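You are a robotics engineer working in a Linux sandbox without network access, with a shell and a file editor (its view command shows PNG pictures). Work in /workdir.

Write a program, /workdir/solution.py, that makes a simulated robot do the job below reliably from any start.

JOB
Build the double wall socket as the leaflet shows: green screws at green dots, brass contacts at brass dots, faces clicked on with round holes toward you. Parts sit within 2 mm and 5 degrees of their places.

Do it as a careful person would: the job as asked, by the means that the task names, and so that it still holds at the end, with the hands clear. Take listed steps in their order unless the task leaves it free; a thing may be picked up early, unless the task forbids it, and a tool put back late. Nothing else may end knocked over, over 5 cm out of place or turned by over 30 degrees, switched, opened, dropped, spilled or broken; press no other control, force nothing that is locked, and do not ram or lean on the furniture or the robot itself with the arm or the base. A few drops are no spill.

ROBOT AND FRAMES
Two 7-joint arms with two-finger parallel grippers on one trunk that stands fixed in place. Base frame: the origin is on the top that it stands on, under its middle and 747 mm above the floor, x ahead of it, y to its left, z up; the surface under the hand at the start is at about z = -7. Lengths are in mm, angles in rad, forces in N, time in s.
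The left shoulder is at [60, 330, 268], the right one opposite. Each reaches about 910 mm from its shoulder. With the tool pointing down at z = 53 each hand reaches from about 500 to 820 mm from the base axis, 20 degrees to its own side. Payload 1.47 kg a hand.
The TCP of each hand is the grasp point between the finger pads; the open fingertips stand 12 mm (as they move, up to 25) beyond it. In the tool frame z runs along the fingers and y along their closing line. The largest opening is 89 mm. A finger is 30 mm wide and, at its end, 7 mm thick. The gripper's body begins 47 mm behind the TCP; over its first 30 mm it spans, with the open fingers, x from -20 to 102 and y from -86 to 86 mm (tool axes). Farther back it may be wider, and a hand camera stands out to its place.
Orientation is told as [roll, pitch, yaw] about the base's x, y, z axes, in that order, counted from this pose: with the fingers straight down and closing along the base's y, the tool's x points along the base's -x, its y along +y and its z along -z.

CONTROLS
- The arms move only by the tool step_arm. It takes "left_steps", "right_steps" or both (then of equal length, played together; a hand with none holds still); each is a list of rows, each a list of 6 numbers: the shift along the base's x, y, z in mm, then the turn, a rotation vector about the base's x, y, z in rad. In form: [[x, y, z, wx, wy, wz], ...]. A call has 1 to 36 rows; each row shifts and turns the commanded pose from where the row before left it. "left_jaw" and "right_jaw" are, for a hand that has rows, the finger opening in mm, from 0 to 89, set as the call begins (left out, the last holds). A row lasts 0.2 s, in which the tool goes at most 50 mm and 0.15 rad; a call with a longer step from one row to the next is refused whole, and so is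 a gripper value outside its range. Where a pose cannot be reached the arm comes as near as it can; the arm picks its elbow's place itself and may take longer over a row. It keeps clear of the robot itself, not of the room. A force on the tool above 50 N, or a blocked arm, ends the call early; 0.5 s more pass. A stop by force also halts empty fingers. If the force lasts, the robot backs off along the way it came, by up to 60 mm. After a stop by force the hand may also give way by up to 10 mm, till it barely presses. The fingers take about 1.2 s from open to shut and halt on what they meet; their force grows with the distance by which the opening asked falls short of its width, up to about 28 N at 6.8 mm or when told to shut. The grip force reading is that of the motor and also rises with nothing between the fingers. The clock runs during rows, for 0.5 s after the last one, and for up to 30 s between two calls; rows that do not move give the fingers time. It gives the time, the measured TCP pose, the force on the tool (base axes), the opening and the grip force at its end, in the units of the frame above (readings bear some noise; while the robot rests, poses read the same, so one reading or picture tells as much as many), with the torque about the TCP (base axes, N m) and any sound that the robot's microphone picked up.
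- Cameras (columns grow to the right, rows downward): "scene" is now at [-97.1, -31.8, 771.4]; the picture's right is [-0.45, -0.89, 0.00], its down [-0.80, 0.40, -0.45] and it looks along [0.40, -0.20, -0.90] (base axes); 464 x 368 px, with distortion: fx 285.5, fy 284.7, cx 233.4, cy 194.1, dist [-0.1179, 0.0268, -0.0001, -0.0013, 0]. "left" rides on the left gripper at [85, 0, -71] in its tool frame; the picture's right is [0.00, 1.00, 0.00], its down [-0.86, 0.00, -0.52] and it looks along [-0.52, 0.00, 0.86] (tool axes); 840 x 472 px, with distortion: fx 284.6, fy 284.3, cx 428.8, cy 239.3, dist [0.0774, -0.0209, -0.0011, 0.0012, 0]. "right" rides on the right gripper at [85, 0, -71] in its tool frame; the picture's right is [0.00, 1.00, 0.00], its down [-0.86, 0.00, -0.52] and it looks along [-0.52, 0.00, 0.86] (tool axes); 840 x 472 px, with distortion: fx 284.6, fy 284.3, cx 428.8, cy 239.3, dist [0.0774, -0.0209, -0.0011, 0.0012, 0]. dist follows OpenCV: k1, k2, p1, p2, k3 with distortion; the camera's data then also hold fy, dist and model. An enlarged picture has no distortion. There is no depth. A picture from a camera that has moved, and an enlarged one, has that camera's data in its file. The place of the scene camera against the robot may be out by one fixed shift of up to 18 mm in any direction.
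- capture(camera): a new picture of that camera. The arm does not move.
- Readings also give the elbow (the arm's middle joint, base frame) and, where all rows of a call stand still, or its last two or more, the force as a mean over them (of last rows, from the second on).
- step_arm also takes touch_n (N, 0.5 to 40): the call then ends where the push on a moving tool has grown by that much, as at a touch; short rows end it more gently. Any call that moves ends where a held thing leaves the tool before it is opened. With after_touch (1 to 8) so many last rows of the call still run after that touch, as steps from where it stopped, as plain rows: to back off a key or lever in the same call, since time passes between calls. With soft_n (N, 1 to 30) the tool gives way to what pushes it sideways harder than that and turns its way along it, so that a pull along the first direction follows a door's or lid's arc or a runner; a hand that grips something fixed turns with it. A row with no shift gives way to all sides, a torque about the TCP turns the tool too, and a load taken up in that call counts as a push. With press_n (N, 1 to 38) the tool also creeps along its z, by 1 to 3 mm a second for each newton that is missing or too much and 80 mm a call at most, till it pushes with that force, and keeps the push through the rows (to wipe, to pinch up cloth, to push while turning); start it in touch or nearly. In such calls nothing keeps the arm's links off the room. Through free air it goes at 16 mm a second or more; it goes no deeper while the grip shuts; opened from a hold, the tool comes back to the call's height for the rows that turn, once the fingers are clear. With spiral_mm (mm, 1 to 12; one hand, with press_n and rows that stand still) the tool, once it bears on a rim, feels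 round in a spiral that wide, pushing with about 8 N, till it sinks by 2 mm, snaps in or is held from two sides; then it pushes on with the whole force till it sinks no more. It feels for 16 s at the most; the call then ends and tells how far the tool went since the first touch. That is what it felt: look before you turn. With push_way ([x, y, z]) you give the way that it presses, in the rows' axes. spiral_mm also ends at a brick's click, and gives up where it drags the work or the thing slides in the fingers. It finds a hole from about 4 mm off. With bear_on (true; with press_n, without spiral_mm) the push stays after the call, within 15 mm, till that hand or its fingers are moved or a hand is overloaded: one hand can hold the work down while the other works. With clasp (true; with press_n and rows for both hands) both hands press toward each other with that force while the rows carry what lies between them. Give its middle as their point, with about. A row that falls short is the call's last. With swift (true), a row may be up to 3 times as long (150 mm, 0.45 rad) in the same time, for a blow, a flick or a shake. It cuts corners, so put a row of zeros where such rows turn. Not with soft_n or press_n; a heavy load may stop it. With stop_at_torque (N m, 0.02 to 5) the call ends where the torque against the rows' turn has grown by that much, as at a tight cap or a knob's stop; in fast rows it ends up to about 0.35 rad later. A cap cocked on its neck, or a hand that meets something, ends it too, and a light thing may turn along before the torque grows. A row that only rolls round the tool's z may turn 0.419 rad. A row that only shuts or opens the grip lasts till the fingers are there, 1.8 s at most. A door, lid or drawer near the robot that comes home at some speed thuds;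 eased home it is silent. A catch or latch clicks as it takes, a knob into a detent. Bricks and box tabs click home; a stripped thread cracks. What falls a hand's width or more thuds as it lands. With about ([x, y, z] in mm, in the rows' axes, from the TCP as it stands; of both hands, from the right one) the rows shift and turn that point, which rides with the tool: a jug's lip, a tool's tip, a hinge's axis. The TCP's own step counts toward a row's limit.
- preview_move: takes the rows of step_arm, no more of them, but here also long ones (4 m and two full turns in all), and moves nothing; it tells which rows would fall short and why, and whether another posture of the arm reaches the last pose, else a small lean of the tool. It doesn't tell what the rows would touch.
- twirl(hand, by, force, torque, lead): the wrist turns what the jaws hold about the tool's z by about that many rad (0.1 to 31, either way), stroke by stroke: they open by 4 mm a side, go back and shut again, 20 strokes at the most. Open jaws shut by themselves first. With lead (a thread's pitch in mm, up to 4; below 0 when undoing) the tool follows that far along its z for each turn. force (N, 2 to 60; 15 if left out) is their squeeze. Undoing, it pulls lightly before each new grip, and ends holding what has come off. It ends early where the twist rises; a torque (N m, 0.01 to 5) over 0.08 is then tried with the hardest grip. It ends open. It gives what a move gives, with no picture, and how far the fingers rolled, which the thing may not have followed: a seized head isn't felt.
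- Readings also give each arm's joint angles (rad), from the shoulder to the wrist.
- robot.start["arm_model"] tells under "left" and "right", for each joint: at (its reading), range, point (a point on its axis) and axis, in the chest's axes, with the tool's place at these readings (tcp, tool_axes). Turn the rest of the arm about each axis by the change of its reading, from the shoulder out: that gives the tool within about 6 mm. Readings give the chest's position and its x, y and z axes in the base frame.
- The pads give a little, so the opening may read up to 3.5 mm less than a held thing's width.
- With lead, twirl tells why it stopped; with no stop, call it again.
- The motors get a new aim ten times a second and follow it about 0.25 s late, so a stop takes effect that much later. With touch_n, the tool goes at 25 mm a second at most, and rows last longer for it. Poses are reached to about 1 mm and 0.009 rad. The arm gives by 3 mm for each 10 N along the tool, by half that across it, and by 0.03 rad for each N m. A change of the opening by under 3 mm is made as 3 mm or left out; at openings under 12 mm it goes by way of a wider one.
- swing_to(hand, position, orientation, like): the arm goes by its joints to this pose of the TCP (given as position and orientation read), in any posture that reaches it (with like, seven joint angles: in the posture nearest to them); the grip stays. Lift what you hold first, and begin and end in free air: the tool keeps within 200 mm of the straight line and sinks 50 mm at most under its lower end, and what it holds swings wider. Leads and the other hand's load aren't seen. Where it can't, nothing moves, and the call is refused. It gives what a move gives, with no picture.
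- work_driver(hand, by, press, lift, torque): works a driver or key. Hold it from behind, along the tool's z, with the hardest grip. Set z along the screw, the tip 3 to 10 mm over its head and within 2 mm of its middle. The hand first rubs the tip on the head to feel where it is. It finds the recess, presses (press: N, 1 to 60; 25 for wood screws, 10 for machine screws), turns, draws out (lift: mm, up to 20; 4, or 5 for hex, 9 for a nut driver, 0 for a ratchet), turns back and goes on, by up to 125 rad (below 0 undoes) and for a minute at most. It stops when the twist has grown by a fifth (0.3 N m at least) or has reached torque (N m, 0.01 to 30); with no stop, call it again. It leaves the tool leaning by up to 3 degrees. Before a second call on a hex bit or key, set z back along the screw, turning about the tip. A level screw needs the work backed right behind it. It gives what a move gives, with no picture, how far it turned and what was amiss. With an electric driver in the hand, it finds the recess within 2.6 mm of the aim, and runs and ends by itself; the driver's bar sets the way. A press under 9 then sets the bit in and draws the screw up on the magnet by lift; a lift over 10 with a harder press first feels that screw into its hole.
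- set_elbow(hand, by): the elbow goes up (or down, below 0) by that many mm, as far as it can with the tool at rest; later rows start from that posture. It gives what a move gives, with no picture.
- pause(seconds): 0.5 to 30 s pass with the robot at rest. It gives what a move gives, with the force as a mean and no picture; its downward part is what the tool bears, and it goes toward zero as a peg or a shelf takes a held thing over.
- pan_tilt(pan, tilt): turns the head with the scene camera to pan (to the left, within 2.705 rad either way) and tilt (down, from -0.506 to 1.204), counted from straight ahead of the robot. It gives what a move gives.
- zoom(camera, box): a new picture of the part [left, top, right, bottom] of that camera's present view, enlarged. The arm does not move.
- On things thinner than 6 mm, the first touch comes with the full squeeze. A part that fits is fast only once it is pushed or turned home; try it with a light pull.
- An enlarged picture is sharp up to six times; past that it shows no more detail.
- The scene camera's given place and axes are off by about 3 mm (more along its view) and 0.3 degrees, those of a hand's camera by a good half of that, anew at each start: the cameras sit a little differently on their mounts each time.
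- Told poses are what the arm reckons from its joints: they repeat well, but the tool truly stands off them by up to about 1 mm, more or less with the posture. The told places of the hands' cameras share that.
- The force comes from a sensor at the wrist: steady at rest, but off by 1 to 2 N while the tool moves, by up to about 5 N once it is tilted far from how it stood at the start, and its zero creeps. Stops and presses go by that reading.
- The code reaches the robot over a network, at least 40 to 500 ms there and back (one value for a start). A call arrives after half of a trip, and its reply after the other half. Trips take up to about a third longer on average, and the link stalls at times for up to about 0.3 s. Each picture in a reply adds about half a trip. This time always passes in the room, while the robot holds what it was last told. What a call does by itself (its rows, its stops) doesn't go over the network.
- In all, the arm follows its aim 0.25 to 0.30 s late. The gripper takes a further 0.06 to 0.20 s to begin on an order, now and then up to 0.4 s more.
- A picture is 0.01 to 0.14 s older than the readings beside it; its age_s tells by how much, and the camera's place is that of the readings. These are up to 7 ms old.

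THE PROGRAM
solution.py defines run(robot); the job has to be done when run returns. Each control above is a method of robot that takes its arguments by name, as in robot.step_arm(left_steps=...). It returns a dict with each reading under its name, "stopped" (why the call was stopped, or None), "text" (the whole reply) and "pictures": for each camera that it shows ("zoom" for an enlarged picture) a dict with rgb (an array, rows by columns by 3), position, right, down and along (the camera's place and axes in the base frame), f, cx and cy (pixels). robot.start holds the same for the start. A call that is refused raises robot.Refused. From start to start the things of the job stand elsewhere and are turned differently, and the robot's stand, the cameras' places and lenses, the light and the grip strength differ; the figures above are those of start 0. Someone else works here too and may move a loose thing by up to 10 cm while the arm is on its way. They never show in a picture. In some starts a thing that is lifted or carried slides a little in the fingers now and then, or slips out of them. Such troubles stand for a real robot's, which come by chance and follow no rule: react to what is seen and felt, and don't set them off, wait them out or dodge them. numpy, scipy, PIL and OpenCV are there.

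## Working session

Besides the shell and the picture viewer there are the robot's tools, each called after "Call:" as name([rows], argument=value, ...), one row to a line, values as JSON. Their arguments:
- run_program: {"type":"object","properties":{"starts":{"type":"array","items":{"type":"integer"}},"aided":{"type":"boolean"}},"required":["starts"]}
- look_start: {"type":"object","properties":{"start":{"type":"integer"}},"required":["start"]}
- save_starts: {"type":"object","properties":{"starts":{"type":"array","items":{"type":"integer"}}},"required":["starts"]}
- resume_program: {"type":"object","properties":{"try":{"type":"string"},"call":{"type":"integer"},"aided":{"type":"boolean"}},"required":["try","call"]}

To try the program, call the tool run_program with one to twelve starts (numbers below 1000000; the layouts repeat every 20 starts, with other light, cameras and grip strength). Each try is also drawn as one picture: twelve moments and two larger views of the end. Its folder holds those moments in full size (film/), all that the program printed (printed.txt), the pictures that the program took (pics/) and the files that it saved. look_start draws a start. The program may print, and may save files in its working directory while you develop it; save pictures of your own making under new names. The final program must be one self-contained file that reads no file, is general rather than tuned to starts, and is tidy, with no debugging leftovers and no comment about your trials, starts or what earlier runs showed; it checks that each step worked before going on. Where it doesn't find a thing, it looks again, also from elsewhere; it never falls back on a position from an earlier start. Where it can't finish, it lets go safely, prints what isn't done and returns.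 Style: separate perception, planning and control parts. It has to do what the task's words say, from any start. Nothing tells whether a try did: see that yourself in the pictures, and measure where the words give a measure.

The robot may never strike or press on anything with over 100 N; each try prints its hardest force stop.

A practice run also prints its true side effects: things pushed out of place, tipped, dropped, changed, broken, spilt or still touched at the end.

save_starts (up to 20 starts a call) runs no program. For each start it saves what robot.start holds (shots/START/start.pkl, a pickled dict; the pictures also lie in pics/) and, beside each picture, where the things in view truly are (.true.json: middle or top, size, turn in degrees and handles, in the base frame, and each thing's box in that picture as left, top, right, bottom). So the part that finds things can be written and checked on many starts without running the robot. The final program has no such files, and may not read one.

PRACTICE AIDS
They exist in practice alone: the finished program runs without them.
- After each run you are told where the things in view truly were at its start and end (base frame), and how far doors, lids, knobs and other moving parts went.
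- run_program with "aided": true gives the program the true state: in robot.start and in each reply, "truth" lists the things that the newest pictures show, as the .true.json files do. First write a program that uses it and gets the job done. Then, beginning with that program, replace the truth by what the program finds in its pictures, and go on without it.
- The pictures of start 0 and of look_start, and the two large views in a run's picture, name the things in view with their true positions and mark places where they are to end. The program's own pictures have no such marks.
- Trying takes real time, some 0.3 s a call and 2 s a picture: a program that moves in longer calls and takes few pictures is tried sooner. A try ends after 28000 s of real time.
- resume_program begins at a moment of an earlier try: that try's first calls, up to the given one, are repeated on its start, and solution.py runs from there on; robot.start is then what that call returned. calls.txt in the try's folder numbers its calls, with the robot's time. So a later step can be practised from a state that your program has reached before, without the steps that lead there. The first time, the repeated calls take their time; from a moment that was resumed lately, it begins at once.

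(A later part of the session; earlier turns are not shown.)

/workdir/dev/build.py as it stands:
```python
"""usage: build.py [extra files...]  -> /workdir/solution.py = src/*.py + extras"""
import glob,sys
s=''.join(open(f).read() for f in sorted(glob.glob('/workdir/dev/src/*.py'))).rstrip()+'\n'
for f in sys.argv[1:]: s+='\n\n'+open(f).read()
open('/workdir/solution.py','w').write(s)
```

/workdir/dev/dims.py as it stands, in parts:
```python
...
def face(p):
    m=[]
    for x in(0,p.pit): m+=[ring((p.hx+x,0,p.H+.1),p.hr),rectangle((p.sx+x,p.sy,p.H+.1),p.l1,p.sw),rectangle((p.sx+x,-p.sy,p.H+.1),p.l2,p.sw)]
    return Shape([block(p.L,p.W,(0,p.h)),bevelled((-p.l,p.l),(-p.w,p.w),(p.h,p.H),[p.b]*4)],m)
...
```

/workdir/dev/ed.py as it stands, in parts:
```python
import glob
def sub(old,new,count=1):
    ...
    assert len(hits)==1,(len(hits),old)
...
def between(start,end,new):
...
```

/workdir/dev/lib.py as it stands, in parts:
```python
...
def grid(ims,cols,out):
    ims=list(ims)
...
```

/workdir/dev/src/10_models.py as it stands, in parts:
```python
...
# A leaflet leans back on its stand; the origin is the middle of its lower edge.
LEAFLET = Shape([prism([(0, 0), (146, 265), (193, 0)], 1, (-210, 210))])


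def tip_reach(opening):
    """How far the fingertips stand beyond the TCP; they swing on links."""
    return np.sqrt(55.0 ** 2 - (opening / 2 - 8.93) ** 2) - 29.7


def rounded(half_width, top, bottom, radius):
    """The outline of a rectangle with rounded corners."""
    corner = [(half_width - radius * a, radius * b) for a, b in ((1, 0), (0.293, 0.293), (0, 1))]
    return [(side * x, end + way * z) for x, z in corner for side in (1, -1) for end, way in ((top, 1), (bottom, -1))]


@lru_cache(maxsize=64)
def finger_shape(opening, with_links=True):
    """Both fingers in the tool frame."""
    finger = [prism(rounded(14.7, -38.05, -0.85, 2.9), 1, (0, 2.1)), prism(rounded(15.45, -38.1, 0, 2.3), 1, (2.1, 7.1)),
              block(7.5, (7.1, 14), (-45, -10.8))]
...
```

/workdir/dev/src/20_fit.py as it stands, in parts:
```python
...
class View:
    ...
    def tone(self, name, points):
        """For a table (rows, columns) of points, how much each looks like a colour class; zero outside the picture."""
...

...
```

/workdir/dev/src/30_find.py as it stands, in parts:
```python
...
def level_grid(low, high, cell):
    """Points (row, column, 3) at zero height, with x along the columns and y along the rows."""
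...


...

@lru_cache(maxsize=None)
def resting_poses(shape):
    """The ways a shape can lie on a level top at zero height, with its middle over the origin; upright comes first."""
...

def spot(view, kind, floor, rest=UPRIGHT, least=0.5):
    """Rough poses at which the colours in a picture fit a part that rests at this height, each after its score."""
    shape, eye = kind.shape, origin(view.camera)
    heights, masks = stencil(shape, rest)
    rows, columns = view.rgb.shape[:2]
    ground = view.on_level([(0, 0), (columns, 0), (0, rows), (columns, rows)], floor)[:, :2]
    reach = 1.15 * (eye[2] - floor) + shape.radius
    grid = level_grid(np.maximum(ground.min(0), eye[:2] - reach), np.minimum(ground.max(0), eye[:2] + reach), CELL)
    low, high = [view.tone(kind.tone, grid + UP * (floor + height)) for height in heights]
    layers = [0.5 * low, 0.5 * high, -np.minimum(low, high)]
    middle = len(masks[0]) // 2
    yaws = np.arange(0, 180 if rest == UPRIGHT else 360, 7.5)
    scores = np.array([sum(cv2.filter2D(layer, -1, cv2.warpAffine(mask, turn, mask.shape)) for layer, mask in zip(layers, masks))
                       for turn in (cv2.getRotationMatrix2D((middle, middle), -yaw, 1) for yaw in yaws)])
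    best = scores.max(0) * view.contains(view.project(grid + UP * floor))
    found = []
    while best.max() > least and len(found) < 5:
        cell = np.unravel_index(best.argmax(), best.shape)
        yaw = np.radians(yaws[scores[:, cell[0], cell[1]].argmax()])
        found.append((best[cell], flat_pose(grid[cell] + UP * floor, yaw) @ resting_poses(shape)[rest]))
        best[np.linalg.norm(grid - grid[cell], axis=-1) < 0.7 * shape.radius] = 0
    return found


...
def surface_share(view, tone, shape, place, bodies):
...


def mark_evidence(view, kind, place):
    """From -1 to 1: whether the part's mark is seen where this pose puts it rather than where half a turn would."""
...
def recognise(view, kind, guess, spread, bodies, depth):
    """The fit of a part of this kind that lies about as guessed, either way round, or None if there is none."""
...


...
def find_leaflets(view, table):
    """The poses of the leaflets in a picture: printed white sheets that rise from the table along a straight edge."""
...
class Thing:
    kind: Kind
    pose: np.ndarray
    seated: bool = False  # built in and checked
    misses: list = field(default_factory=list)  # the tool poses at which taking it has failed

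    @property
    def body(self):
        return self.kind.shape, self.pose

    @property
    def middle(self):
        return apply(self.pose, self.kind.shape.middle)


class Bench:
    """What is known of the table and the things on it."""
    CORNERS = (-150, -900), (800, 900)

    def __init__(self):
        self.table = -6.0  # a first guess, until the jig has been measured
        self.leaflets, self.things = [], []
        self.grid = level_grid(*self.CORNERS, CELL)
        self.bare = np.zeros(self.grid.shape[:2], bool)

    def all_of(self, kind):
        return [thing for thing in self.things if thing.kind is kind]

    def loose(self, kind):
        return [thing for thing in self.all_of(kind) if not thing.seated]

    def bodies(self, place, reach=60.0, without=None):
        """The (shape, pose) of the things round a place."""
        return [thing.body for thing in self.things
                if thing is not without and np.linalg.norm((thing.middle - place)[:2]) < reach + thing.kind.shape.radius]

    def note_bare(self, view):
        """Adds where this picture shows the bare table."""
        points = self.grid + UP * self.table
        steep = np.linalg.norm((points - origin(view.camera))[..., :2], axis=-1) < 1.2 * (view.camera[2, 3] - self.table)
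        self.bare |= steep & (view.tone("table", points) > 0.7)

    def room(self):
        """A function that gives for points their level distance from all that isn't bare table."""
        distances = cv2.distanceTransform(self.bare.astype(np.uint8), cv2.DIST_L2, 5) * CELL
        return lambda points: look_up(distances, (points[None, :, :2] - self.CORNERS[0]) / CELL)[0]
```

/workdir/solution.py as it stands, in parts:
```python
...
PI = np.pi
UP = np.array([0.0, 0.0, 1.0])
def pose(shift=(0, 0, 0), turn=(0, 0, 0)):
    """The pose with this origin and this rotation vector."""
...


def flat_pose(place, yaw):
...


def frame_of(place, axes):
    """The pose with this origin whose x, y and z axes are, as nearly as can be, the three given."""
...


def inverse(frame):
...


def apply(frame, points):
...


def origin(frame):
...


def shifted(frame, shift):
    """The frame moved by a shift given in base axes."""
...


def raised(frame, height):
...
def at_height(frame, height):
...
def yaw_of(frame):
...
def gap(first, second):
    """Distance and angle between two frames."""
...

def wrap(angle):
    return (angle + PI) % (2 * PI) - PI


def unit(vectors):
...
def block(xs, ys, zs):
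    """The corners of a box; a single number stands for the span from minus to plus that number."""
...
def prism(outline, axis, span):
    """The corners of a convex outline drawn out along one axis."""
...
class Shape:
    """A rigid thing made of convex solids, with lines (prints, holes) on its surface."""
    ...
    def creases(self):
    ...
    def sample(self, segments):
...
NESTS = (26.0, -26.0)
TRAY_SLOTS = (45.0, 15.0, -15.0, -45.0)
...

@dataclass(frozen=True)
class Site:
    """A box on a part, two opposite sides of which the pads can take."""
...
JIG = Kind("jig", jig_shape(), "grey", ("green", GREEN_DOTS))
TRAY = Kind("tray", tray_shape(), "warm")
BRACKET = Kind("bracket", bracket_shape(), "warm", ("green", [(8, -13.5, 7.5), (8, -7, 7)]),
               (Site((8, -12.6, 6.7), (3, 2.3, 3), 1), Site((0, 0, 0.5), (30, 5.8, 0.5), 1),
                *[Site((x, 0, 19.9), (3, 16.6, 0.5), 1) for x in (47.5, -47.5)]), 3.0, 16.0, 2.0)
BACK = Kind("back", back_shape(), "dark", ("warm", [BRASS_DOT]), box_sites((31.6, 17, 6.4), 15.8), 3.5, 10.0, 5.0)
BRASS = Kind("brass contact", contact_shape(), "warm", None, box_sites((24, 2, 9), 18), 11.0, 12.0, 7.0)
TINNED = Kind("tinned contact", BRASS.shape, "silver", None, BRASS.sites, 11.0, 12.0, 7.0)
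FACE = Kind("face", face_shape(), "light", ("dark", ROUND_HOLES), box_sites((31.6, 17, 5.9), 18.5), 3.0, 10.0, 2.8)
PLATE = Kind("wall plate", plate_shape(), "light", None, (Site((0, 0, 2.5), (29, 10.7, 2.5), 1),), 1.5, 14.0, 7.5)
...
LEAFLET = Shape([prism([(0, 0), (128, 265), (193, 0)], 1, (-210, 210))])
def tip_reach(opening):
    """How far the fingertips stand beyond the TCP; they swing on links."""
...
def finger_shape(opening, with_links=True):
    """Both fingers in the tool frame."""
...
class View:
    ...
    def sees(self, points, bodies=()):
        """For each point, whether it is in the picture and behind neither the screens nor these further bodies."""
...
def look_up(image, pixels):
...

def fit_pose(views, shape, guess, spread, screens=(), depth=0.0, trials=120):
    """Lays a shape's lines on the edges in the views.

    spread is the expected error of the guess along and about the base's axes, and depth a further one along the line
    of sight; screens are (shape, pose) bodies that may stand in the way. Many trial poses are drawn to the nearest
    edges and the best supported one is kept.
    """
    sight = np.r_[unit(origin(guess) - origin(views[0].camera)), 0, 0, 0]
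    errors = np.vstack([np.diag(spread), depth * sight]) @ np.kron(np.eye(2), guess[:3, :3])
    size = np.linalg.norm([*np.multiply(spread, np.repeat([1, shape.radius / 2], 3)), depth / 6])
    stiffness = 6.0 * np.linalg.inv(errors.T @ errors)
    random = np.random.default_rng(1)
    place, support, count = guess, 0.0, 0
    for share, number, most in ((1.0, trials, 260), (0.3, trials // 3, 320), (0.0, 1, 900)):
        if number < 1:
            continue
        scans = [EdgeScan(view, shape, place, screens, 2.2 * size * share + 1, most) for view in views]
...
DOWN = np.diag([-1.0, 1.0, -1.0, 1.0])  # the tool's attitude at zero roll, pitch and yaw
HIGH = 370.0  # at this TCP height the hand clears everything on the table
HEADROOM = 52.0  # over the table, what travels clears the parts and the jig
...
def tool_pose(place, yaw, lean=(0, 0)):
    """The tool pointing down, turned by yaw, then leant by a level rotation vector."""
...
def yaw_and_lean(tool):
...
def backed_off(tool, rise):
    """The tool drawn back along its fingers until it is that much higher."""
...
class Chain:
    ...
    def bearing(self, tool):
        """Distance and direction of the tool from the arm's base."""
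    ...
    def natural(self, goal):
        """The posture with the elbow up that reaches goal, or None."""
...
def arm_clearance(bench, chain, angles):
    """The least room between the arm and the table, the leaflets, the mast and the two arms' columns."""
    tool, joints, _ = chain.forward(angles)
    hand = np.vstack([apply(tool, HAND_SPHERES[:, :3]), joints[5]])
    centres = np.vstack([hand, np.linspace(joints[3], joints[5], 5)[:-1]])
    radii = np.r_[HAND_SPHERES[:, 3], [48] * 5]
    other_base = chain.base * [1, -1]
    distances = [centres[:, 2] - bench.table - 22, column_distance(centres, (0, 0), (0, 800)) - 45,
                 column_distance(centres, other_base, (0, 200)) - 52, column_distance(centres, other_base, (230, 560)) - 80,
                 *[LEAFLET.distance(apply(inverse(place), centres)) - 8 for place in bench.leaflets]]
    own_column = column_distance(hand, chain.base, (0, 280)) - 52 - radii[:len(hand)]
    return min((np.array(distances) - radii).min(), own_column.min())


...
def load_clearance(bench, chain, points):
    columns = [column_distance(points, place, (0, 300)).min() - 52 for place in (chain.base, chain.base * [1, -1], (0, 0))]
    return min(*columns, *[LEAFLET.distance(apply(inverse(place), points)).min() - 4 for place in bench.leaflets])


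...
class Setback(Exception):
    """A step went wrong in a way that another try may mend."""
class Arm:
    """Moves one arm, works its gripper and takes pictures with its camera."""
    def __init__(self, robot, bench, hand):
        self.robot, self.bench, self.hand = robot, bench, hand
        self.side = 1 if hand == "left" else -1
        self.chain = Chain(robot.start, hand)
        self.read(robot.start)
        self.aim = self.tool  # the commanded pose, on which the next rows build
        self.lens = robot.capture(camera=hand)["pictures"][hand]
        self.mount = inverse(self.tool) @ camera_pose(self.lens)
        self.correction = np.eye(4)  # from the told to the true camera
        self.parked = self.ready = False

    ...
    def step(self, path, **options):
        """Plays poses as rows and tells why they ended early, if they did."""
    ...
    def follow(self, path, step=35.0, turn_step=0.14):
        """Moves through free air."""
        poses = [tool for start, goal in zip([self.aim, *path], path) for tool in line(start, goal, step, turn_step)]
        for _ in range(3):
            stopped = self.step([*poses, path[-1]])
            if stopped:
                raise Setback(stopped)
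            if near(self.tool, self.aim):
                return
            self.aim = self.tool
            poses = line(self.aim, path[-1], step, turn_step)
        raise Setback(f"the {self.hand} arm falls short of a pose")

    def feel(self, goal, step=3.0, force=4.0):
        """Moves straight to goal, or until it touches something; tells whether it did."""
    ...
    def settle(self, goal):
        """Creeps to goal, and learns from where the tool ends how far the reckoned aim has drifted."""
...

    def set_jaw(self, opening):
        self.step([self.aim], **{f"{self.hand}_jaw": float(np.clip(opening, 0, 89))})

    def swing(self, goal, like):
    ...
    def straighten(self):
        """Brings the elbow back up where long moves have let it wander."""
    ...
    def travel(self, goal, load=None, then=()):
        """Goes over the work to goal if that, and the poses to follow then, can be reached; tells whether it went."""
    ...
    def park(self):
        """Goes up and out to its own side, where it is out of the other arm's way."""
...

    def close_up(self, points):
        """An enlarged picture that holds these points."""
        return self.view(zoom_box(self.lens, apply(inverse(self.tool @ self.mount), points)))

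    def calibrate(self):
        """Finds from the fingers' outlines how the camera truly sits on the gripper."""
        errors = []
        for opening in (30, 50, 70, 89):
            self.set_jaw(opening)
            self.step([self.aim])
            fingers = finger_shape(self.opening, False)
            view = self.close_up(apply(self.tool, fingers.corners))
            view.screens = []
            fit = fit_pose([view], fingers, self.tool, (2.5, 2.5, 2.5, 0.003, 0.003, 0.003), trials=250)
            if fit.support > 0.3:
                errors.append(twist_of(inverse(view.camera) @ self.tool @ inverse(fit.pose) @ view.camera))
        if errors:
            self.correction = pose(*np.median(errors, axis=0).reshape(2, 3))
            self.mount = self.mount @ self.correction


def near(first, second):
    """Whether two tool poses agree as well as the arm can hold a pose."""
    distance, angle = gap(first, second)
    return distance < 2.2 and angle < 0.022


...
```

View /workdir/view/a.png

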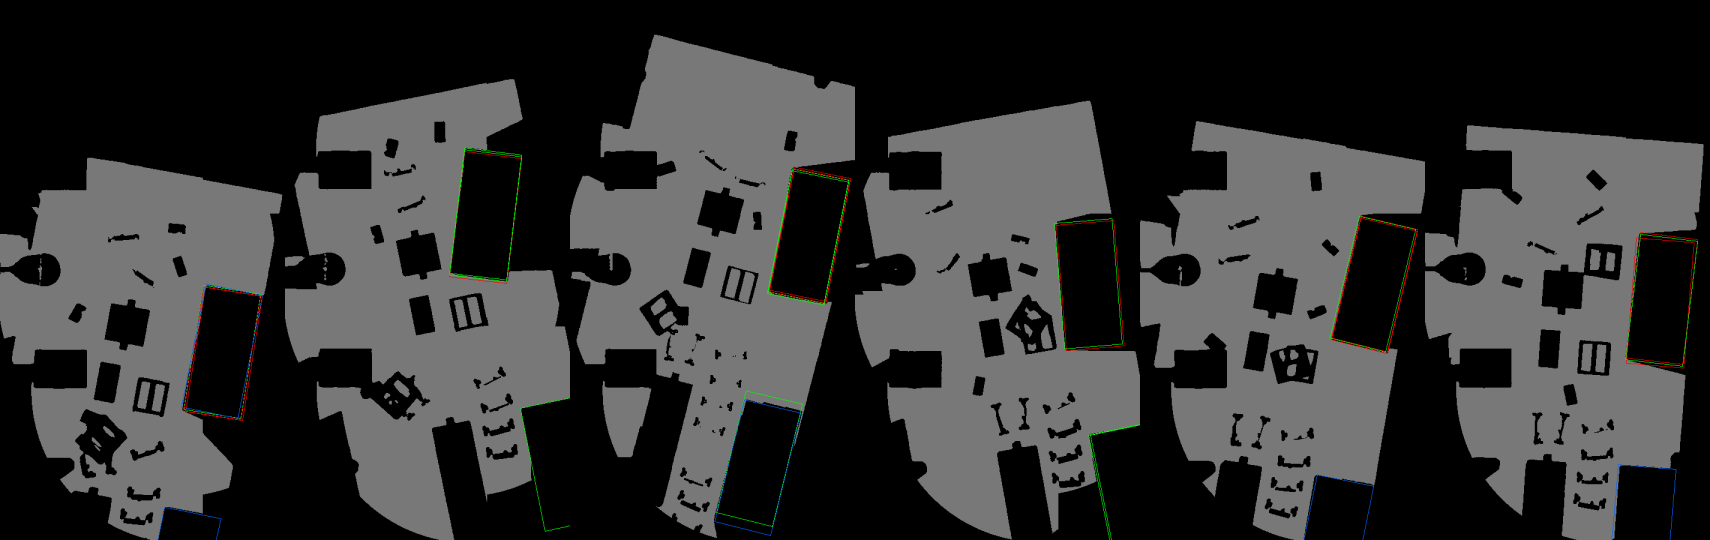

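```bash
cd /workdir/dev; python3 - <<'E'
from ed import *
sub('''LEAFLET = Shape([prism([(0, 0), (146, 265), (193, 0)], 1, (-210, 210))])
''','''LEAFLET = Shape([prism([(0, 0), (146, 265), (193, 0)], 1, (-210, 210))])
WALL = Shape([block((0, 500), 2000, (-100, 1500))])


@dataclass(frozen=True)
class Step:
    kind: Kind
    seat: tuple  # the part's origin in the jig's frame
    guides: tuple  # the kinds of the parts that it has to fit into or over


# The leaflet's steps, in their order.
STEPS = [*[Step(kind, (0, nest + y, z), guides)
           for kind, y, z, guides in [(BRACKET, 0, 0, ()), (BACK, 0, 1.5, (BRACKET,)), (BRASS, 5.4, 5.4, (BACK,)),
                                      (TINNED, -5.4, 5.4, (BACK,)), (FACE, 0, 14.3, (BRACKET, BACK))] for nest in NESTS],
         Step(PLATE, (0, 0, 26.2), (FACE,))]
KIT = {JIG: 1, TRAY: 1, PLATE: 1, BRACKET: 2, BACK: 2, FACE: 2, BRASS: 2, TINNED: 2}
''')
sub('''@lru_cache(maxsize=None)
def stencil(''','''def levelled(shape, place):
    """The pose laid exactly on one of the sides that the shape can rest on, if it nearly lies on one."""
    up = max((place[:3, :3] @ rest[2, :3] for rest in resting_poses(shape)), key=lambda up: up[2])
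    middle = apply(place, shape.middle)
    return pose(middle, np.cross(up, UP)) @ shifted(place, -middle) if up[2] > np.cos(0.035) else place


@lru_cache(maxsize=None)
def stencil(''')
sub('''def spot(view, kind, floor, rest=UPRIGHT, least=0.5):
    """Rough poses at which the colours in a picture fit a part that rests at this height, each after its score."""''',
'''def spot(view, kind, floor, rest, least):
    """Rough poses at which the colours in a picture fit a part that rests at this height, each after its score."""''')
sub("len(found) < 5:","len(found) < 12:")
between("class Bench:",None,'''class Bench:
    """What is known of the table and the things on it."""
    CORNERS = (-150, -900), (800, 900)

    def __init__(self):
        self.table = -6.0  # a first guess, until the jig has been measured
        self.leaflets, self.things = [], []
        self.grid = level_grid(*self.CORNERS, CELL)
        self.bare = np.zeros(self.grid.shape[:2], bool)

    def all_of(self, kind):
        return [thing for thing in self.things if thing.kind is kind]

    def loose(self, kind):
        return [thing for thing in self.all_of(kind) if not thing.seated]

    def missing(self):
        return [kind for kind, count in KIT.items() if len(self.all_of(kind)) < count]

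    @property
    def jig(self):
        return self.all_of(JIG)[0]

    def bodies(self, place, reach=60.0, without=None):
        """The (shape, pose) of the things round a place."""
        return [thing.body for thing in self.things
                if thing is not without and level_gap(thing.middle, place) < reach + thing.kind.shape.radius]

    def tall_bodies(self):
        """The leaflets, and the wall that runs behind them square to the jig."""
        bodies = [(LEAFLET, place) for place in self.leaflets]
        for jig in self.all_of(JIG) if bodies else ():
            behind = max(apply(inverse(jig.pose) @ place, LEAFLET.corners)[:, 0].max() for place in self.leaflets)
            bodies.append((WALL, jig.pose @ pose((behind, 0, 0))))
        return bodies

    def note_surroundings(self, view):
        """Adds the leaflets and the bare table that this picture shows."""
        for place in find_leaflets(view, self.table):
            if all(gap(place, known)[0] > 25 for known in self.leaflets):
                self.leaflets.append(place)
        points = self.grid + UP * self.table
        steep = level_gap(points, origin(view.camera)) < 1.2 * (view.camera[2, 3] - self.table)
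        self.bare |= steep & (view.tone("table", points) > 0.7)

    def room(self):
        """A function that gives for points their level distance from all that isn't bare table; negative on that."""
        inside, outside = [cv2.distanceTransform(mask.astype(np.uint8), cv2.DIST_L2, 5) for mask in (self.bare, ~self.bare)]
        distances = (inside - outside) * CELL
        return lambda points: look_up(distances, (points[None, :, :2] - self.CORNERS[0]) / CELL)[0]
''')
sub('''def wrap(angle):''','''def level_gap(first, second):
    """The distance between points as seen from above."""
    return np.linalg.norm(np.asarray(first)[..., :2] - np.asarray(second)[..., :2], axis=-1)


def wrap(angle):''')
sub("*[LEAFLET.distance(apply(inverse(place), centres)) - 8 for place in bench.leaflets]]","*[shape.distance(apply(inverse(place), centres)) - 8 for shape, place in bench.tall_bodies()]]")
sub("*[LEAFLET.distance(apply(inverse(place), points)).min() - 4 for place in bench.leaflets])","*[shape.distance(apply(inverse(place), points)).min() - 4 for shape, place in bench.tall_bodies()])")
sub('''    @property
    def middle(self):
        return apply(self.pose, self.kind.shape.middle)
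''','''    @property
    def middle(self):
        return apply(self.pose, self.kind.shape.middle)

    @property
    def corners(self):
        return apply(self.pose, self.kind.shape.corners)

    def plan_gap(self, points):
        """How near these points come to the thing's outline as seen from above; negative within it."""
        sides = ConvexHull(self.corners[:, :2]).equations
        return (np.atleast_2d(points)[:, :2] @ sides[:, :2].T + sides[:, 2]).max(1).min()
''')
E
cat > src/50_grasp.py <<'E'

@dataclass
class Grasp:
    tool: np.ndarray
    width: float  # of the part between the pads
    opening: float  # with which the fingers come down
    cost: float


@lru_cache(maxsize=64)
def finger_points(opening):
    fingers = finger_shape(opening)
    return np.vstack([fingers.corners, fingers.sample(fingers.creases())[0][::4]])


def finger_clearance(tool, opening, bodies):
    fingers, points = finger_shape(opening), apply(tool, finger_points(opening))
    return min((min(shape.distance(apply(inverse(place), points)).min(),
                    fingers.distance(apply(inverse(tool) @ place, shape.corners)).min()) for shape, place in bodies),
               default=np.inf)


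def hold_on(thing, site, tool):
    """How well the pads hold a site: by the area that they cover of it, and by how near that is to its centre."""
    shares = np.linspace(-0.95, 0.95, 20)
    points = np.insert(np.array(list(itertools.product(shares, shares))), site.axis, 0, axis=1) * site.half
    local = apply(inverse(tool) @ thing.pose, points + site.centre)
    covered = (np.abs(local[:, 0]) < 14) & (local[:, 2] < tip_reach(2 * site.half[site.axis]) - 1)
    if not covered.any():
        return 0.0
    area = covered.mean() * 4 * np.prod(np.delete(site.half, site.axis))
    return area / (area + 30) / (1 + np.linalg.norm(points[covered].mean(0)) / 20)


def site_poses(thing, site, pitches, slides, heights):
    """Tool poses with a site between the pads, each with its pitch from the steepest way down."""
    centre, bottom = apply(thing.pose, site.centre), thing.corners[:, 2].min()
    tips = finger_shape(2 * site.half[site.axis] + 6, False).corners
    for side, pitch in itertools.product((1, -1), pitches):
        closing = side * thing.pose[:3, site.axis]
        along = unit(np.cross(UP, closing))
        tool = frame_of(centre, [along, closing, np.cross(along, closing)]) @ pose(turn=(0, pitch, 0))
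        tool = tool @ pose((np.clip(14 * pitch, -10, 10), 0, -20))
        for slide, height in itertools.product(slides, heights):
            yield shifted(tool, slide * along + UP * (bottom + height - apply(tool, tips)[:, 2].min())), pitch


def fitting_poses(thing):
    """The tool poses square on a part, from which it can be built in."""
    site = thing.kind.sites[0]
    height = thing.kind.tip_height + tip_reach(2 * site.half[1] + 6)
    return [(thing.pose @ tool_pose((*site.centre[:2], height), yaw), 0.0) for yaw in (0, PI)]


def grasps(bench, thing, site, poses):
    """Those of the tool poses at which the fingers have room and find a hold, and that haven't failed before."""
    width, room = 2 * site.half[site.axis], bench.room()
    bodies = bench.bodies(thing.middle, thing.kind.shape.radius + 40, thing)
    for tool, pitch in poses:
        hold = hold_on(thing, site, tool)
        if hold < 0.1 or tool[2, 2] > -0.3 or abs(tool[2, 1]) > 0.4:
            continue
        openings = [width + spare for spare in (thing.kind.spare, 7, 4.5)]
        clearance, opening = max((min(finger_clearance(tool, opening, bodies), 1.5), opening) for opening in openings)
        if clearance > -0.3 and finger_clearance(tool, width + 3, [thing.body]) > -0.3:
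            crowded = np.mean(room(apply(tool, block(15, opening / 2 + 7, [25]))) < 0)
            failed = sum(np.all(np.less(gap(tool, miss), (5, 0.1))) for miss in thing.misses)
            yield Grasp(tool, width, opening, abs(pitch) - 2 * hold - 0.3 * clearance + 0.5 * crowded + 3 * failed)


def reaches(bench, chain, tool):
    """Whether the arm can work at this pose and stand back from it."""
    postures = (chain.natural(place) for place in (tool, backed_off(tool, HEADROOM)))
    return all(angles is not None and arm_clearance(bench, chain, angles) > 0 for angles in postures)


@dataclass
class Move:
    hand: str
    thing: Thing
    grasp: Grasp
    target: np.ndarray  # the pose in which the thing is to be left
    cost: float


def fitting_moves(bench, chains, thing, seat):
    """The ways to carry a part straight to its seat; chains names the hands, the one at work first."""
    for grasp in grasps(bench, thing, thing.kind.sites[0], fitting_poses(thing)):
        for rank, (hand, chain) in enumerate(chains.items()):
            if all(reaches(bench, chain, tool) for tool in (grasp.tool, seat @ inverse(thing.pose) @ grasp.tool)):
                yield Move(hand, thing, grasp, seat, grasp.cost + rank + chain.bearing(grasp.tool)[0] / 2000)


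def free_spots(bench, thing, near_to):
    """Places on the bare table with room for this thing and the fingers round it, well apart and nearest first."""
    points = bench.grid[::5, ::5].reshape(-1, 3) + UP * bench.table
    radius = thing.kind.shape.radius
    room = np.min([bench.room()(points), *[level_gap(points, other.middle) - other.kind.shape.radius
                                           for other in bench.things if other is not thing]], axis=0)
    cost = np.where(room > max(radius, 45), level_gap(points, near_to) - 4 * np.minimum(room, radius + 40), np.inf)
    spots = []
    while np.isfinite(cost.min()) and len(spots) < 8:
        spots.append(points[cost.argmin()])
        cost[level_gap(points, spots[-1]) < 70] = np.inf
    return spots


def resting_places(bench, chain, thing, grip, rest, spots):
    """Poses on the table, lying on a given side, in which the arm can leave a thing that it holds with this grip."""
    lying = resting_poses(thing.kind.shape)[rest]
    tool = lying @ inverse(grip)
    if apply(tool, block(14, 25, [24.5]))[:, 2].min() < -0.5 or tool[2, 2] > -0.3 or abs(tool[2, 1]) > 0.3:
        return
    for place, turn in itertools.product(spots, (0, 1, -1, 2, -2, 3, -3, 4)):
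        target = flat_pose(place, yaw_of(bench.jig.pose) + turn * PI / 4) @ lying
        if reaches(bench, chain, target @ inverse(grip)):
            yield target


def staging_moves(bench, chains, thing, seat):
    """The ways to lay a part on a free spot from where it can be built in, or else to lay it nearer to upright."""
    pitches = np.radians([0, 15, -15, 25, -25, 35, -35, 45, -45, 60, -60])
    choices = [*grasps(bench, thing, thing.kind.sites[0], fitting_poses(thing))]
    for site in thing.kind.sites:
        if abs(thing.pose[2, site.axis]) < 0.4:
            choices += grasps(bench, thing, site, site_poses(thing, site, pitches, (0, 8, -8, 18, -18), (1.5,)))
    choices.sort(key=lambda grasp: grasp.cost)
    spots = free_spots(bench, thing, (thing.middle + origin(seat)) / 2)
    uprightness = [lying[2, 2] for lying in resting_poses(thing.kind.shape)]
    rests = [rest for rest in np.argsort(uprightness)[::-1] if rest == UPRIGHT or uprightness[rest] > thing.pose[2, 2] + 0.3]
    for rest, grasp, (hand, chain) in itertools.product(rests, choices, chains.items()):
        if reaches(bench, chain, grasp.tool):
            for target in resting_places(bench, chain, thing, inverse(grasp.tool) @ thing.pose, rest, spots):
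                if rest != UPRIGHT or any(fitting_moves(bench, chains, Thing(thing.kind, target), seat)):
                    yield Move(hand, thing, grasp, target, grasp.cost)
                    break

E
python3 - <<'E'
from ed import *
sub('''def near(first, second):''','''class Team:
    """The two arms. One works while the other waits at its own side."""

    def __init__(self, robot, bench):
        self.arm, self.idle = [Arm(robot, bench, hand) for hand in ("left", "right")]

    @property
    def chains(self):
        return {arm.hand: arm.chain for arm in (self.arm, self.idle)}

    def rise(self):
        """Lifts both hands over everything; the one that is nearer to the middle is to work first."""
        self.arm, self.idle = sorted((self.arm, self.idle), key=lambda arm: arm.side * arm.tool[1, 3])
        for arm in (self.arm, self.idle):
            with suppress(Setback):
                arm.follow([at_height(arm.aim, max(HIGH, arm.aim[2, 3]))])

    def use(self, hand):
        if hand != self.arm.hand:
            self.arm, self.idle = self.idle, self.arm
        self.idle.park()
        return self.arm


def near(first, second):''')
E
cat > src/70_job.py <<'E'

# ======================================================================================================================
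# The job
# ======================================================================================================================

# From where the left hand looks over the table: x, y and yaw. The right hand's are their mirror images.
STATIONS = [(340, 60, 0), (270, 90, PI), (380, 400, PI), (440, 330, PI / 2)]

# How far a guessed pose may be out, along and about the base's axes.
ROUGH = (4, 4, 1.5, 0.05, 0.05, 0.1)
ROUGH_AND_TILTED = (5, 5, 3, 0.14, 0.14, 0.1)
CLOSE = (2.5, 2.5, 1.5, 0.03, 0.03, 0.04)
EXACT = (1, 1, 0.6, 0.008, 0.008, 0.012)


class Scout:
    """Finds and measures things with the hands' cameras and keeps the bench up to date."""

    def __init__(self, team, bench):
        self.team, self.bench = team, bench
        self.rejected = []

    def survey(self, until=None, thorough=False):
        """Looks over the table from all stations, or until all parts of one kind are known."""
        self.rejected = []
        for hand in list(self.team.chains):
            arm = self.team.use(hand)
            arm.set_jaw(89)
            for x, y, yaw in STATIONS:
                if until and until not in self.bench.missing():
                    return
                if arm.travel(tool_pose((x, arm.side * y, HIGH - 20), arm.side * yaw)):
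                    arm.straighten()
                    if not arm.ready:
                        arm.calibrate()
                    self.look_round(until if thorough else None)

    def look_at(self, point):
        """Brings the working hand's camera over a point; tells whether it could."""
        arm = self.team.arm
        arm.set_jaw(89)
        spot_below = np.r_[point[:2], self.bench.table + 170]
        yaws = yaw_and_lean(arm.aim)[0] + np.array([0, 1, -1, 2, -2, 3, -3, 4]) * PI / 4
        goals = (tool_pose(spot_below, yaw) @ pose((back, 0, 0)) for back in (0, 90) for yaw in yaws)
        return any(reaches(self.bench, arm.chain, goal) and arm.travel(goal) for goal in goals)

    def look_round(self, lost=None):
        """Adds the missing things that are in view. A part of the kind that is lost may lie anyhow and anywhere."""
        view = self.team.arm.view()
        self.bench.note_surroundings(view)
        for kind in self.bench.missing():
            for guess, spread, depth in self.guesses(view, kind, kind is lost):
                if kind in self.bench.missing() and not self.examine(kind, guess, spread, depth):
                    self.rejected.append((kind, origin(guess)))

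    def guesses(self, view, kind, lost):
        """Poses worth a closer look, each with how far it may be out."""
        if kind in (BRASS, TINNED):
            for tray in self.bench.all_of(TRAY):
                slots = [tray.pose @ pose((0, y, 0)) for y in TRAY_SLOTS]
                yield from ((slot, CLOSE, 2) for slot in slots if view.sees(apply(slot, kind.shape.corners)).all())
            if not lost:
                return
        rests = range(len(resting_poses(kind.shape))) if lost and kind.sites and kind is not PLATE else [UPRIGHT]
        floor = self.bench.table + (14 if kind is PLATE else 0)
        found = [item for rest in rests for item in spot(view, kind, floor, rest, 0.42 if lost else 0.55)]
        room = self.bench.room()
        found = [guess for _, guess in sorted(found, key=lambda item: -item[0]) if self.may_lie(view, kind, guess, room, lost)]
        for guess in found[:8 if lost else 4]:
            yield (guess, ROUGH_AND_TILTED, 16) if kind is PLATE else (guess, ROUGH, 5)

    def may_lie(self, view, kind, guess, room, lost):
        """Whether a guess is in plain view, on the table, and not at something that is known to be no such part."""
        middle = apply(guess, kind.shape.middle)
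        return (view.sees(apply(guess, kind.shape.corners)).mean() > 0.9 and room(middle[None])[0] > -kind.shape.radius - 25
                and all(level_gap(middle, chain.base) > 85 for chain in self.team.chains.values())
                and all(shape.distance(apply(inverse(place), [middle]))[0] > 0 for shape, place in self.bench.tall_bodies())
                and (lost or kind is PLATE or all(thing.plan_gap(middle) > 0 for thing in self.bench.things))
                and sum(other is kind and level_gap(place, origin(guess)) < 20 for other, place in self.rejected) < 2)

    def examine(self, kind, guess, spread, depth):
        """Takes a closer look at a guess, and adds the thing if it is there and isn't known yet."""
        def known(place):
            return any(thing.kind.shape is kind.shape and level_gap(thing.middle, apply(place, kind.shape.middle)) < 8
                       for thing in self.bench.things)

        fit = None if known(guess) else self.identify(Thing(kind, guess), spread, depth)
        if fit is None or known(fit.pose):
            return False
        self.bench.things.append(Thing(kind, levelled(kind.shape, fit.pose)))
        if kind is JIG:
            self.bench.table = self.bench.jig.corners[:, 2].min()
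        return True

    def identify(self, thing, spread, depth):
        view = self.team.arm.close_up(thing.corners, 3 * spread[0])
        return recognise(view, thing.kind, thing.pose, spread, self.bench.bodies(thing.middle, without=thing), depth)

    def confirm(self, thing):
        """Measures a loose thing anew; one that is no longer there is forgotten."""
        for tray in self.bench.all_of(TRAY):
            if tray.plan_gap(thing.middle) < 0 and thing.kind in (BRASS, TINNED):
                fit = self.identify(tray, CLOSE, 2)
                if fit:
                    self.bench.move_with_load(tray, levelled(TRAY.shape, fit.pose))
        fit = self.identify(thing, CLOSE, 2) or self.identify(thing, ROUGH_AND_TILTED, 5)
        if fit is None:
            self.bench.lose(thing)
            raise Setback(f"a {thing.kind.name} is no longer where it was")
        thing.pose = levelled(thing.kind.shape, fit.pose)

    def measure_grip(self, view, thing, grip):
        """The pose in the tool frame of a held thing, which may have slid between the pads."""
        tool = self.team.arm.tool
        for spread in ((1.2, 0.4, 1.2, 0.012, 0.04, 0.012), (5, 1, 4, 0.04, 0.25, 0.04)):
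            fit = fit_pose([view], thing.kind.shape, tool @ grip, spread, axes=tool, trials=300)
            if fit.support > 0.45:
                return inverse(tool) @ fit.pose
        raise Setback(f"the {thing.kind.name} isn't seen in the fingers")

    def measure_work(self, view):
        """Measures the jig, and the parts that are built in as far as they show."""
        jig = self.bench.jig
        for spread in (CLOSE, EXACT):
            fit = fit_pose([view], JIG.shape, jig.pose, spread, self.bench.bodies(jig.middle, without=jig))
            if fit.support < 0.3:
                raise Setback("the jig isn't seen")
            self.bench.move_with_load(jig, fit.pose)
        for thing in self.bench.things:
            if thing.seated:
                fit = fit_pose([view], thing.kind.shape, thing.pose, (0.5, 0.5, 0.05, 0.002, 0.002, 0.008),
                               self.bench.bodies(thing.middle, without=thing), trials=30)
                if fit.support > 0.5 and fit.count > 60:
                    thing.pose = fit.pose


class Builder:
    """Takes the leaflet's steps one by one and tries each again until it has worked."""
    TRIES = 12

    def __init__(self, robot):
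        self.bench = Bench()
        self.team = Team(robot, self.bench)
        self.scout = Scout(self.team, self.bench)
        self.held = self.grip = None
        self.to_do = list(STEPS)

    def build(self):
        self.team.rise()
        self.scout.survey()
        while self.to_do:
            self.install(self.to_do[0])
            self.to_do.pop(0)

    def install(self, step):
        for attempt in range(self.TRIES):
            try:
                if self.attempt(step):
                    return
            except Setback as setback:
                print(f"{step.kind.name}: {setback}")
                self.free_hand()
        raise Setback(f"a {step.kind.name} could not be built in")

    def attempt(self, step):
        """Builds a part in, or lays it where that can be done next; tells whether it is in."""
        self.find(JIG)
        self.clear_plate()
        self.find(step.kind)
        things = self.bench.loose(step.kind)
        things = [thing for thing in things if self.bench.jig.plan_gap(thing.middle) < 0] or things
        seat = seat_pose(self.bench, step)
        moves = [move for thing in things for move in fitting_moves(self.bench, self.team.chains, thing, seat)]
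        move = min(moves, key=lambda move: move.cost, default=None)
        if move is None or move.cost > 4:
            self.stage(things[0], seat)
            return False
        self.take(move)
        self.insert(step)
        if step.kind is FACE:
            self.click(move.thing, step)
        self.check(move.thing, step)
        return True

    def find(self, kind):
        """Looks for the parts of a kind until all are known: first where one was lost, then everywhere."""
        if kind in self.bench.missing() and kind in self.bench.last_seen and self.scout.look_at(self.bench.last_seen[kind]):
            self.scout.rejected = []
            self.scout.look_round(kind)
        if kind in self.bench.missing():
            self.scout.survey(kind, thorough=True)
        if kind in self.bench.missing():
            raise Setback(f"a {kind.name} isn't found")

    def clear_plate(self):
        """Lays the wall plate aside if it is over or next to another part, or may hide one."""
        for plate in self.bench.loose(PLATE) if self.to_do[0].kind is not PLATE else ():
            crowds = any(plate.plan_gap(thing.corners) < 15 for thing in self.bench.things if thing is not plate)
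            if crowds or (self.bench.missing() and plate.corners[:, 2].max() > self.bench.table + 10):
                self.stage(plate, seat_pose(self.bench, STEPS[-1]))

    def stage(self, thing, seat):
        move = next(staging_moves(self.bench, self.team.chains, thing, seat), None)
        if move is None:
            raise Setback(f"there is no way to take a {thing.kind.name}")
        source = thing.middle
        self.take(move)
        self.lay_down(move.target)
        if self.bench.missing() and self.scout.look_at(source):
            self.scout.rejected = []
            self.scout.look_round()

    def take(self, move):
        arm, thing, grasp = self.team.use(move.hand), move.thing, move.grasp
        grip = inverse(grasp.tool) @ thing.pose
        thing.misses.append(grasp.tool)
        arm.set_jaw(grasp.opening)
        if not arm.travel(backed_off(grasp.tool, HEADROOM), then=[grasp.tool]):
            raise Setback(f"the {arm.hand} hand finds no way to a {thing.kind.name}")
        arm.straighten()
        self.scout.confirm(thing)
        tool = thing.pose @ inverse(grip)
        if np.any(np.greater(gap(tool, grasp.tool), (9, 0.2))):
            raise Setback(f"a {thing.kind.name} lies otherwise than planned for")
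        arm.follow([backed_off(tool, 40), backed_off(tool, 26)])
        if (arm.feel(backed_off(tool, 6)) or arm.feel(tool, 1.0)) and gap(arm.tool, tool)[0] > 2:
            raise Setback(f"the fingers meet something over a {thing.kind.name}")
        arm.set_jaw(0)
        if abs(arm.opening - grasp.width) > 2.5:
            arm.set_jaw(grasp.opening)
            raise Setback(f"the fingers have missed a {thing.kind.name}")
        self.held, self.grip = thing, grip
        arm.follow([backed_off(tool, 6), backed_off(tool, 18), backed_off(tool, HEADROOM)])
        self.look_at_held()
        thing.misses.clear()

    def look_at_held(self, *others):
        """Measures how the held thing sits, in a picture that holds these other things too."""
        arm = self.team.arm
        self.held.pose = arm.tool @ self.grip
        view = arm.close_up(np.vstack([thing.corners for thing in (self.held, *others)]), 4)
        self.grip = self.scout.measure_grip(view, self.held, self.grip)
        self.held.pose = arm.tool @ self.grip
        return view

    def carry_over(self, target):
        """Brings the held thing over a pose."""
        corners, tool = self.held.kind.shape.corners, target @ inverse(self.grip)
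        rise = self.bench.table + HEADROOM - apply(target, corners)[:, 2].min()
        if not self.team.arm.travel(raised(tool, rise), apply(self.grip, corners), [tool]):
            raise Setback(f"there is no way for a {self.held.kind.name} to its place")
        self.team.arm.straighten()

    def lay_down(self, target):
        arm = self.team.arm
        self.carry_over(target)
        self.look_at_held()
        tool = target @ inverse(self.grip)
        arm.follow([raised(tool, 40)])
        if arm.feel(raised(tool, 5)):
            arm.follow([raised(tool, HEADROOM)])
            self.bench.bare[level_gap(self.bench.grid, origin(target)) < self.held.kind.shape.radius] = False
            raise Setback("a spot that seemed free is taken")
        arm.feel(raised(tool, -5), 0.7, 3)
        self.let_go()

    def insert(self, step):
        """Lowers the held part into its seat; where it catches, it is lifted, measured again and aimed a little aside."""
        arm = self.team.arm
        self.carry_over(seat_pose(self.bench, step))
        hover = arm.aim[2, 3]
        for aside in ((0, 0), (0, 0), (0.6, 0), (-0.6, 0), (0, 0.6), (0, -0.6)):
            self.scout.measure_work(self.look_at_held(self.bench.jig))
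            tool = seat_pose(self.bench, step) @ pose((*aside, 0)) @ inverse(self.grip)
            arm.settle(at_height(tool, hover - 4))
            arm.feel(raised(tool, -2), 0.7)
            if arm.tool[2, 3] - tool[2, 3] < step.kind.drop:
                self.let_go()
                return
            arm.follow([at_height(arm.aim, hover)], 8)
        raise Setback(f"the {step.kind.name} doesn't go into its seat")

    def let_go(self):
        arm = self.team.arm
        self.held.pose, self.held = arm.tool @ self.grip, None
        arm.set_jaw(arm.opening + 5)
        arm.follow([backed_off(arm.aim, rise) for rise in (3, 10, 25, self.rise_to_clear())])

    def rise_to_clear(self):
        return max(self.bench.table + HEADROOM + 50 - self.team.arm.aim[2, 3], 26)

    def click(self, face, step):
        """Presses on the middle of a face until it snaps on."""
        arm = self.team.arm
        arm.set_jaw(14)
        tool = face.pose @ pose((0, 0, 18.46 + tip_reach(14)))
        tool = shifted(arm.aim, origin(tool) - origin(arm.aim))
        arm.follow([raised(tool, 8)])
        arm.feel(raised(tool, -4), 1.0)
        snapped = arm.press(46)
        arm.follow([raised(tool, rise) for rise in (0, 4, 30)], 6)
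        if not snapped:
            raise Setback("the face hasn't clicked")

    def check(self, thing, step):
        """Measures whether a part sits in its seat."""
        view = self.team.arm.close_up(self.bench.jig.corners, 4)
        thing.pose = seat_pose(self.bench, step)
        self.scout.measure_work(view)
        fit = fit_pose([view], thing.kind.shape, thing.pose, (1, 1, 1.5, 0.03, 0.05, 0.02),
                       self.bench.bodies(thing.middle, without=thing), trials=200)
        thing.pose = fit.pose
        distance, angle = gap(self.bench.jig.pose @ pose(step.seat), fit.pose)
        if fit.support < 0.4:
            self.bench.lose(thing)
            raise Setback(f"the {thing.kind.name} isn't seen in its seat")
        if distance > 1.8 or angle > 0.07:
            raise Setback(f"the {thing.kind.name} sits {distance:.1f} mm and {np.degrees(angle):.1f} degrees off")
        thing.seated = True

    def free_hand(self):
        """After a setback: lays down what is still held, and lifts the hand clear of the work."""
        arm = self.team.arm
        arm.wait()
        if self.held and arm.opening < 2:
            self.held.pose = arm.tool @ self.grip
            self.bench.lose(self.held)
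            self.held = None
        with suppress(Setback):
            arm.follow([backed_off(arm.aim, rise) for rise in (4, 12, self.rise_to_clear())])
        if self.held:
            spots = free_spots(self.bench, self.held, origin(arm.tool))
            rests = np.argsort([-(arm.tool @ self.grip)[2, :3] @ lying[2, :3] for lying in resting_poses(self.held.kind.shape)])
            for target in resting_places(self.bench, arm.chain, self.held, self.grip, rests[0], spots):
                self.lay_down(target)
                break


def run(robot):
    builder = Builder(robot)
    try:
        builder.build()
        print("The double wall socket is built.")
    except (Setback, robot.Refused) as trouble:
        print(f"Stopped: {trouble}. Not built in: {', '.join(step.kind.name for step in builder.to_do)}.")
    with suppress(Setback, robot.Refused):
        builder.free_hand()
        builder.team.arm.park()
E
python3 - <<'E'
from ed import *
sub('''    def tall_bodies(self):''','''    def move_with_load(self, carrier, place):
        """Gives the jig or the tray a new pose, and with it the things that lie in it."""
        change = place @ inverse(carrier.pose)
        for thing in [thing for thing in self.things if carrier.plan_gap(thing.middle) < 0]:
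            thing.pose = change @ thing.pose

    def lose(self, thing):
        self.things.remove(thing)
        self.last_seen[thing.kind] = thing.middle

    def tall_bodies(self):''')
sub("self.leaflets, self.things = [], []","self.leaflets, self.things, self.last_seen = [], [], {}")
sub('''@dataclass
class Move:''','''def seat_pose(bench, step):
    """Where a step's part has to go: its seat in the jig, shifted and turned as the parts that guide it are."""
    local = [inverse(bench.jig.pose) @ thing.pose for thing in bench.things if thing.seated and thing.kind in step.guides]
    offsets = [(place[0, 3], place[1, 3] - np.copysign(NESTS[0], place[1, 3]), yaw_of(place))
               for place in local if abs(place[1, 3] - step.seat[1]) < 30]
    x, y, yaw = np.mean(offsets or [(0, 0, 0)], axis=0)
    return bench.jig.pose @ flat_pose(np.add(step.seat, (x, y, 0)), yaw)


@dataclass
class Move:''')
sub('''def fit_pose(views, shape, guess, spread, screens=(), depth=0.0, trials=120):''','''def fit_pose(views, shape, guess, spread, screens=(), depth=0.0, trials=120, axes=np.eye(4)):''')
sub('''along and about the base's axes, and depth a further one along the line
    of sight;''','''along and about a frame's axes, and depth a further one along the line
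    of sight;''')
sub("np.vstack([np.diag(spread), depth * sight])","np.vstack([np.diag(spread) @ np.kron(np.eye(2), axes[:3, :3].T), depth * sight])")
sub('''    def close_up(self, points):
        """An enlarged picture that holds these points."""
''','''    def close_up(self, points, margin=0.0):
        """An enlarged picture that holds these points with a margin round them."""
        points = (points[:, None] + block(margin, margin, [0])).reshape(-1, 3)
''')
sub('''    def set_jaw(self, opening):
        self.step([self.aim], **{f"{self.hand}_jaw": float(np.clip(opening, 0, 89))})
''','''    def press(self, most):
        """From a touch, presses down step by step, giving way sideways, until something snaps; tells whether it did."""
        for _ in range(20):
            push = self.force - self.unloaded
            self.step([shifted(self.aim, [*np.clip(0.22 * push[:2], -1, 1), -1.3])])
            if "snap" in self.heard or self.force[2] - self.unloaded[2] > most - 4:
                break
        return "snap" in self.heard

    def wait(self):
        self.step([self.aim] * 5)

    def set_jaw(self, opening):
        self.step([self.aim], **{f"{self.hand}_jaw": float(np.clip(opening, 0, 89))})
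''')
sub('''            if near(self.tool, self.aim):
                return
''','''            if near(self.tool, self.aim):
                self.unloaded = self.force
                return
''')
sub('''        self.aim = self.tool  # the commanded pose, on which the next rows build
''','''        self.aim = self.tool  # the commanded pose, on which the next rows build
        self.unloaded = self.force  # the force as last read in free air
''')
sub('''            self.mount = self.mount @ self.correction
''','''            self.mount = self.mount @ self.correction
            self.ready = True
''')
E
cat > x_log.py <<'E'
# ---- development logging (not part of the final program)
import pickle,time,traceback,sys
np.set_printoptions(precision=2,suppress=True,linewidth=200)
_L=None;_S={'t':0,'n':0,'v':0,'depth':0,'truth':[]};_views=[]
def _six(T): return np.r_[origin(T),np.degrees(Rotation.from_matrix(T[:3,:3]).as_euler('xyz'))].round(2).tolist()
def _log(*a):
    print(f"{_S['n']:4d} {_S['t']:6.1f} v{_S['v']-1:<3d}"+' '*_S['depth'],*a,file=_L,flush=True)
def _fmt(x):
    if isinstance(x,np.ndarray): return str(_six(x) if x.shape==(4,4) else x.round(1) if x.size<8 else x.shape)
    if isinstance(x,Thing): return f'{x.kind.name}@{_six(x.pose)}'
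    if isinstance(x,Kind): return x.name
    if isinstance(x,Step): return f'{x.kind.name}{x.seat}'
    if isinstance(x,Move): return f'{x.hand} {_fmt(x.thing)} tool{_six(x.grasp.tool@DOWN)} w{x.grasp.width} o{x.grasp.opening} c{x.cost:.2f} ->{_six(x.target)}'
    if isinstance(x,Fit): return f'fit{_six(x.pose)} s{x.support:.2f} n{x.count}'
    if isinstance(x,(View,list,tuple)): return '.'
    return str(x)
def _wrap(cls,name,after=None):
    f=getattr(cls,name)
    def g(self,*a,**k):
        _log(f'>{name}',*map(_fmt,a));_S['depth']+=1
        try: r=f(self,*a,**k)
        except Setback as e: _log(f'!{name}',e);raise
        finally: _S['depth']-=1
        if r is not None or after: _log(f'<{name}',_fmt(r),after(self,*a) if after else '')
        return r
    setattr(cls,name,g)
for _n,_f in list(vars(Builder).items()):
    if callable(_f) and _n[0]!='_' and _n not in('rise_to_clear','find','clear_plate','look_at_held','check','build'): _wrap(Builder,_n)
_rel=lambda b,t:_six(inverse(b.jig.pose)@t.pose)
_wrap(Builder,'check',lambda s,t,*a:f'{t.kind.name} rel {_rel(s.bench,t)}')
for _n in('look_at','look_round','confirm'): _wrap(Scout,_n)
_wrap(Scout,'survey',lambda s,*a:f'table {s.bench.table:.1f} missing {[k.name for k in s.bench.missing()]} leaflets {[_six(p) for p in s.bench.leaflets]}\n'+'\n'.join('        '+_fmt(t) for t in s.bench.things))
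_wrap(Scout,'measure_work',lambda s,*a:f'jig {_six(s.bench.jig.pose)} '+' '.join(f'{t.kind.name[:4]}{_rel(s.bench,t)[:2]}' for t in s.bench.things if t.seated))
_wrap(Scout,'measure_grip')
_st=lambda s,*a:f'tool {_six(s.tool@DOWN)} off {origin(s.tool)-origin(s.aim)} F {s.force} o {s.opening}'
for _n in('feel','settle','press'): _wrap(Arm,_n,_st)
for _n in('travel','swing'): _wrap(Arm,_n)
_wrap(Arm,'calibrate',lambda s:_six(s.correction))
_fit0=fit_pose
def fit_pose(views,shape,guess,*a,**k):
    r=_fit0(views,shape,guess,*a,**k)
    _log('  fit',next((q.name for q in KIT if q.shape is shape),'fingers'),_fmt(r),'d',np.round(_six(inverse(guess)@r.pose),1));return r
_lr0=looks_right
def looks_right(view,kind,fit,bodies):
    r=_lr0(view,kind,fit,bodies)
    if fit.support>.3: _log('  looks',kind.name,r,' '.join(f'{t}:{surface_share(view,t,kind.shape,fit.pose,bodies):.2f}' for t in(kind.tone,'warm','table')),f'mark {mark_evidence(view,kind,fit.pose):.2f}')
    return r
_v0=Arm.view
def _view(self,box=None):
    v=_v0(self,box);_S['v']+=1
    _views.append(dict(hand=self.hand,jpg=cv2.imencode('.jpg',v.rgb.astype(np.uint8),[1,96,cv2.IMWRITE_JPEG_SAMPLING_FACTOR,cv2.IMWRITE_JPEG_SAMPLING_FACTOR_444])[1],camera=v.camera,f=v.focal,c=v.centre,tool=self.tool,opening=self.opening,truth=_S['truth'],table=self.bench.table,leaflets=list(self.bench.leaflets),things=[(t.kind.name,t.pose,t.seated) for t in self.bench.things]))
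    return v
Arm.view=_view
class _Spy:
    def __init__(s,r): s._r=r;s.start=r.start;s.Refused=r.Refused
    def __getattr__(s,n):
        def f(**k):
            _S['n']+=1
            try: r=getattr(s._r,n)(**k)
            except s.Refused as e: _log('REFUSED',n,e);raise
            _S['t']=r.get('time_s',_S['t']);_S['truth']=r.get('truth',[])
            if r.get('stopped') and 'as was asked' not in r['stopped']: _log('STOP',r['stopped'])
            if r.get('heard'): _log('HEARD',r['heard'])
            if n=='preview_move' and 'short' in r['text']: _log('PREVIEW',r['text'][:300])
            if n=='step_arm' and sys._getframe(2).f_code.co_name=='press':
                h='left' if 'left_steps' in k else 'right';_log('   p',r[h+'_position'],r[h+'_ft_force'])
            return r
        return f
_run0=run
def run(robot):
    global _L
    _L=open('log.txt','w');t=time.time();c=time.process_time()
    try: _run0(_Spy(robot))
    except Exception: traceback.print_exc(file=_L);print(traceback.format_exc()[-500:])
    print(f"calls {_S['n']} views {_S['v']} real {time.time()-t:.0f} cpu {time.process_time()-c:.0f}")
    pickle.dump(_views,open('views.pkl','wb'))
E
python3 build.py x_log.py; cd ..; python3 -c "import solution"; python3 -m pyflakes solution.py 2>&1 | head
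```

```text
python3.13: No module named pyflakes
```

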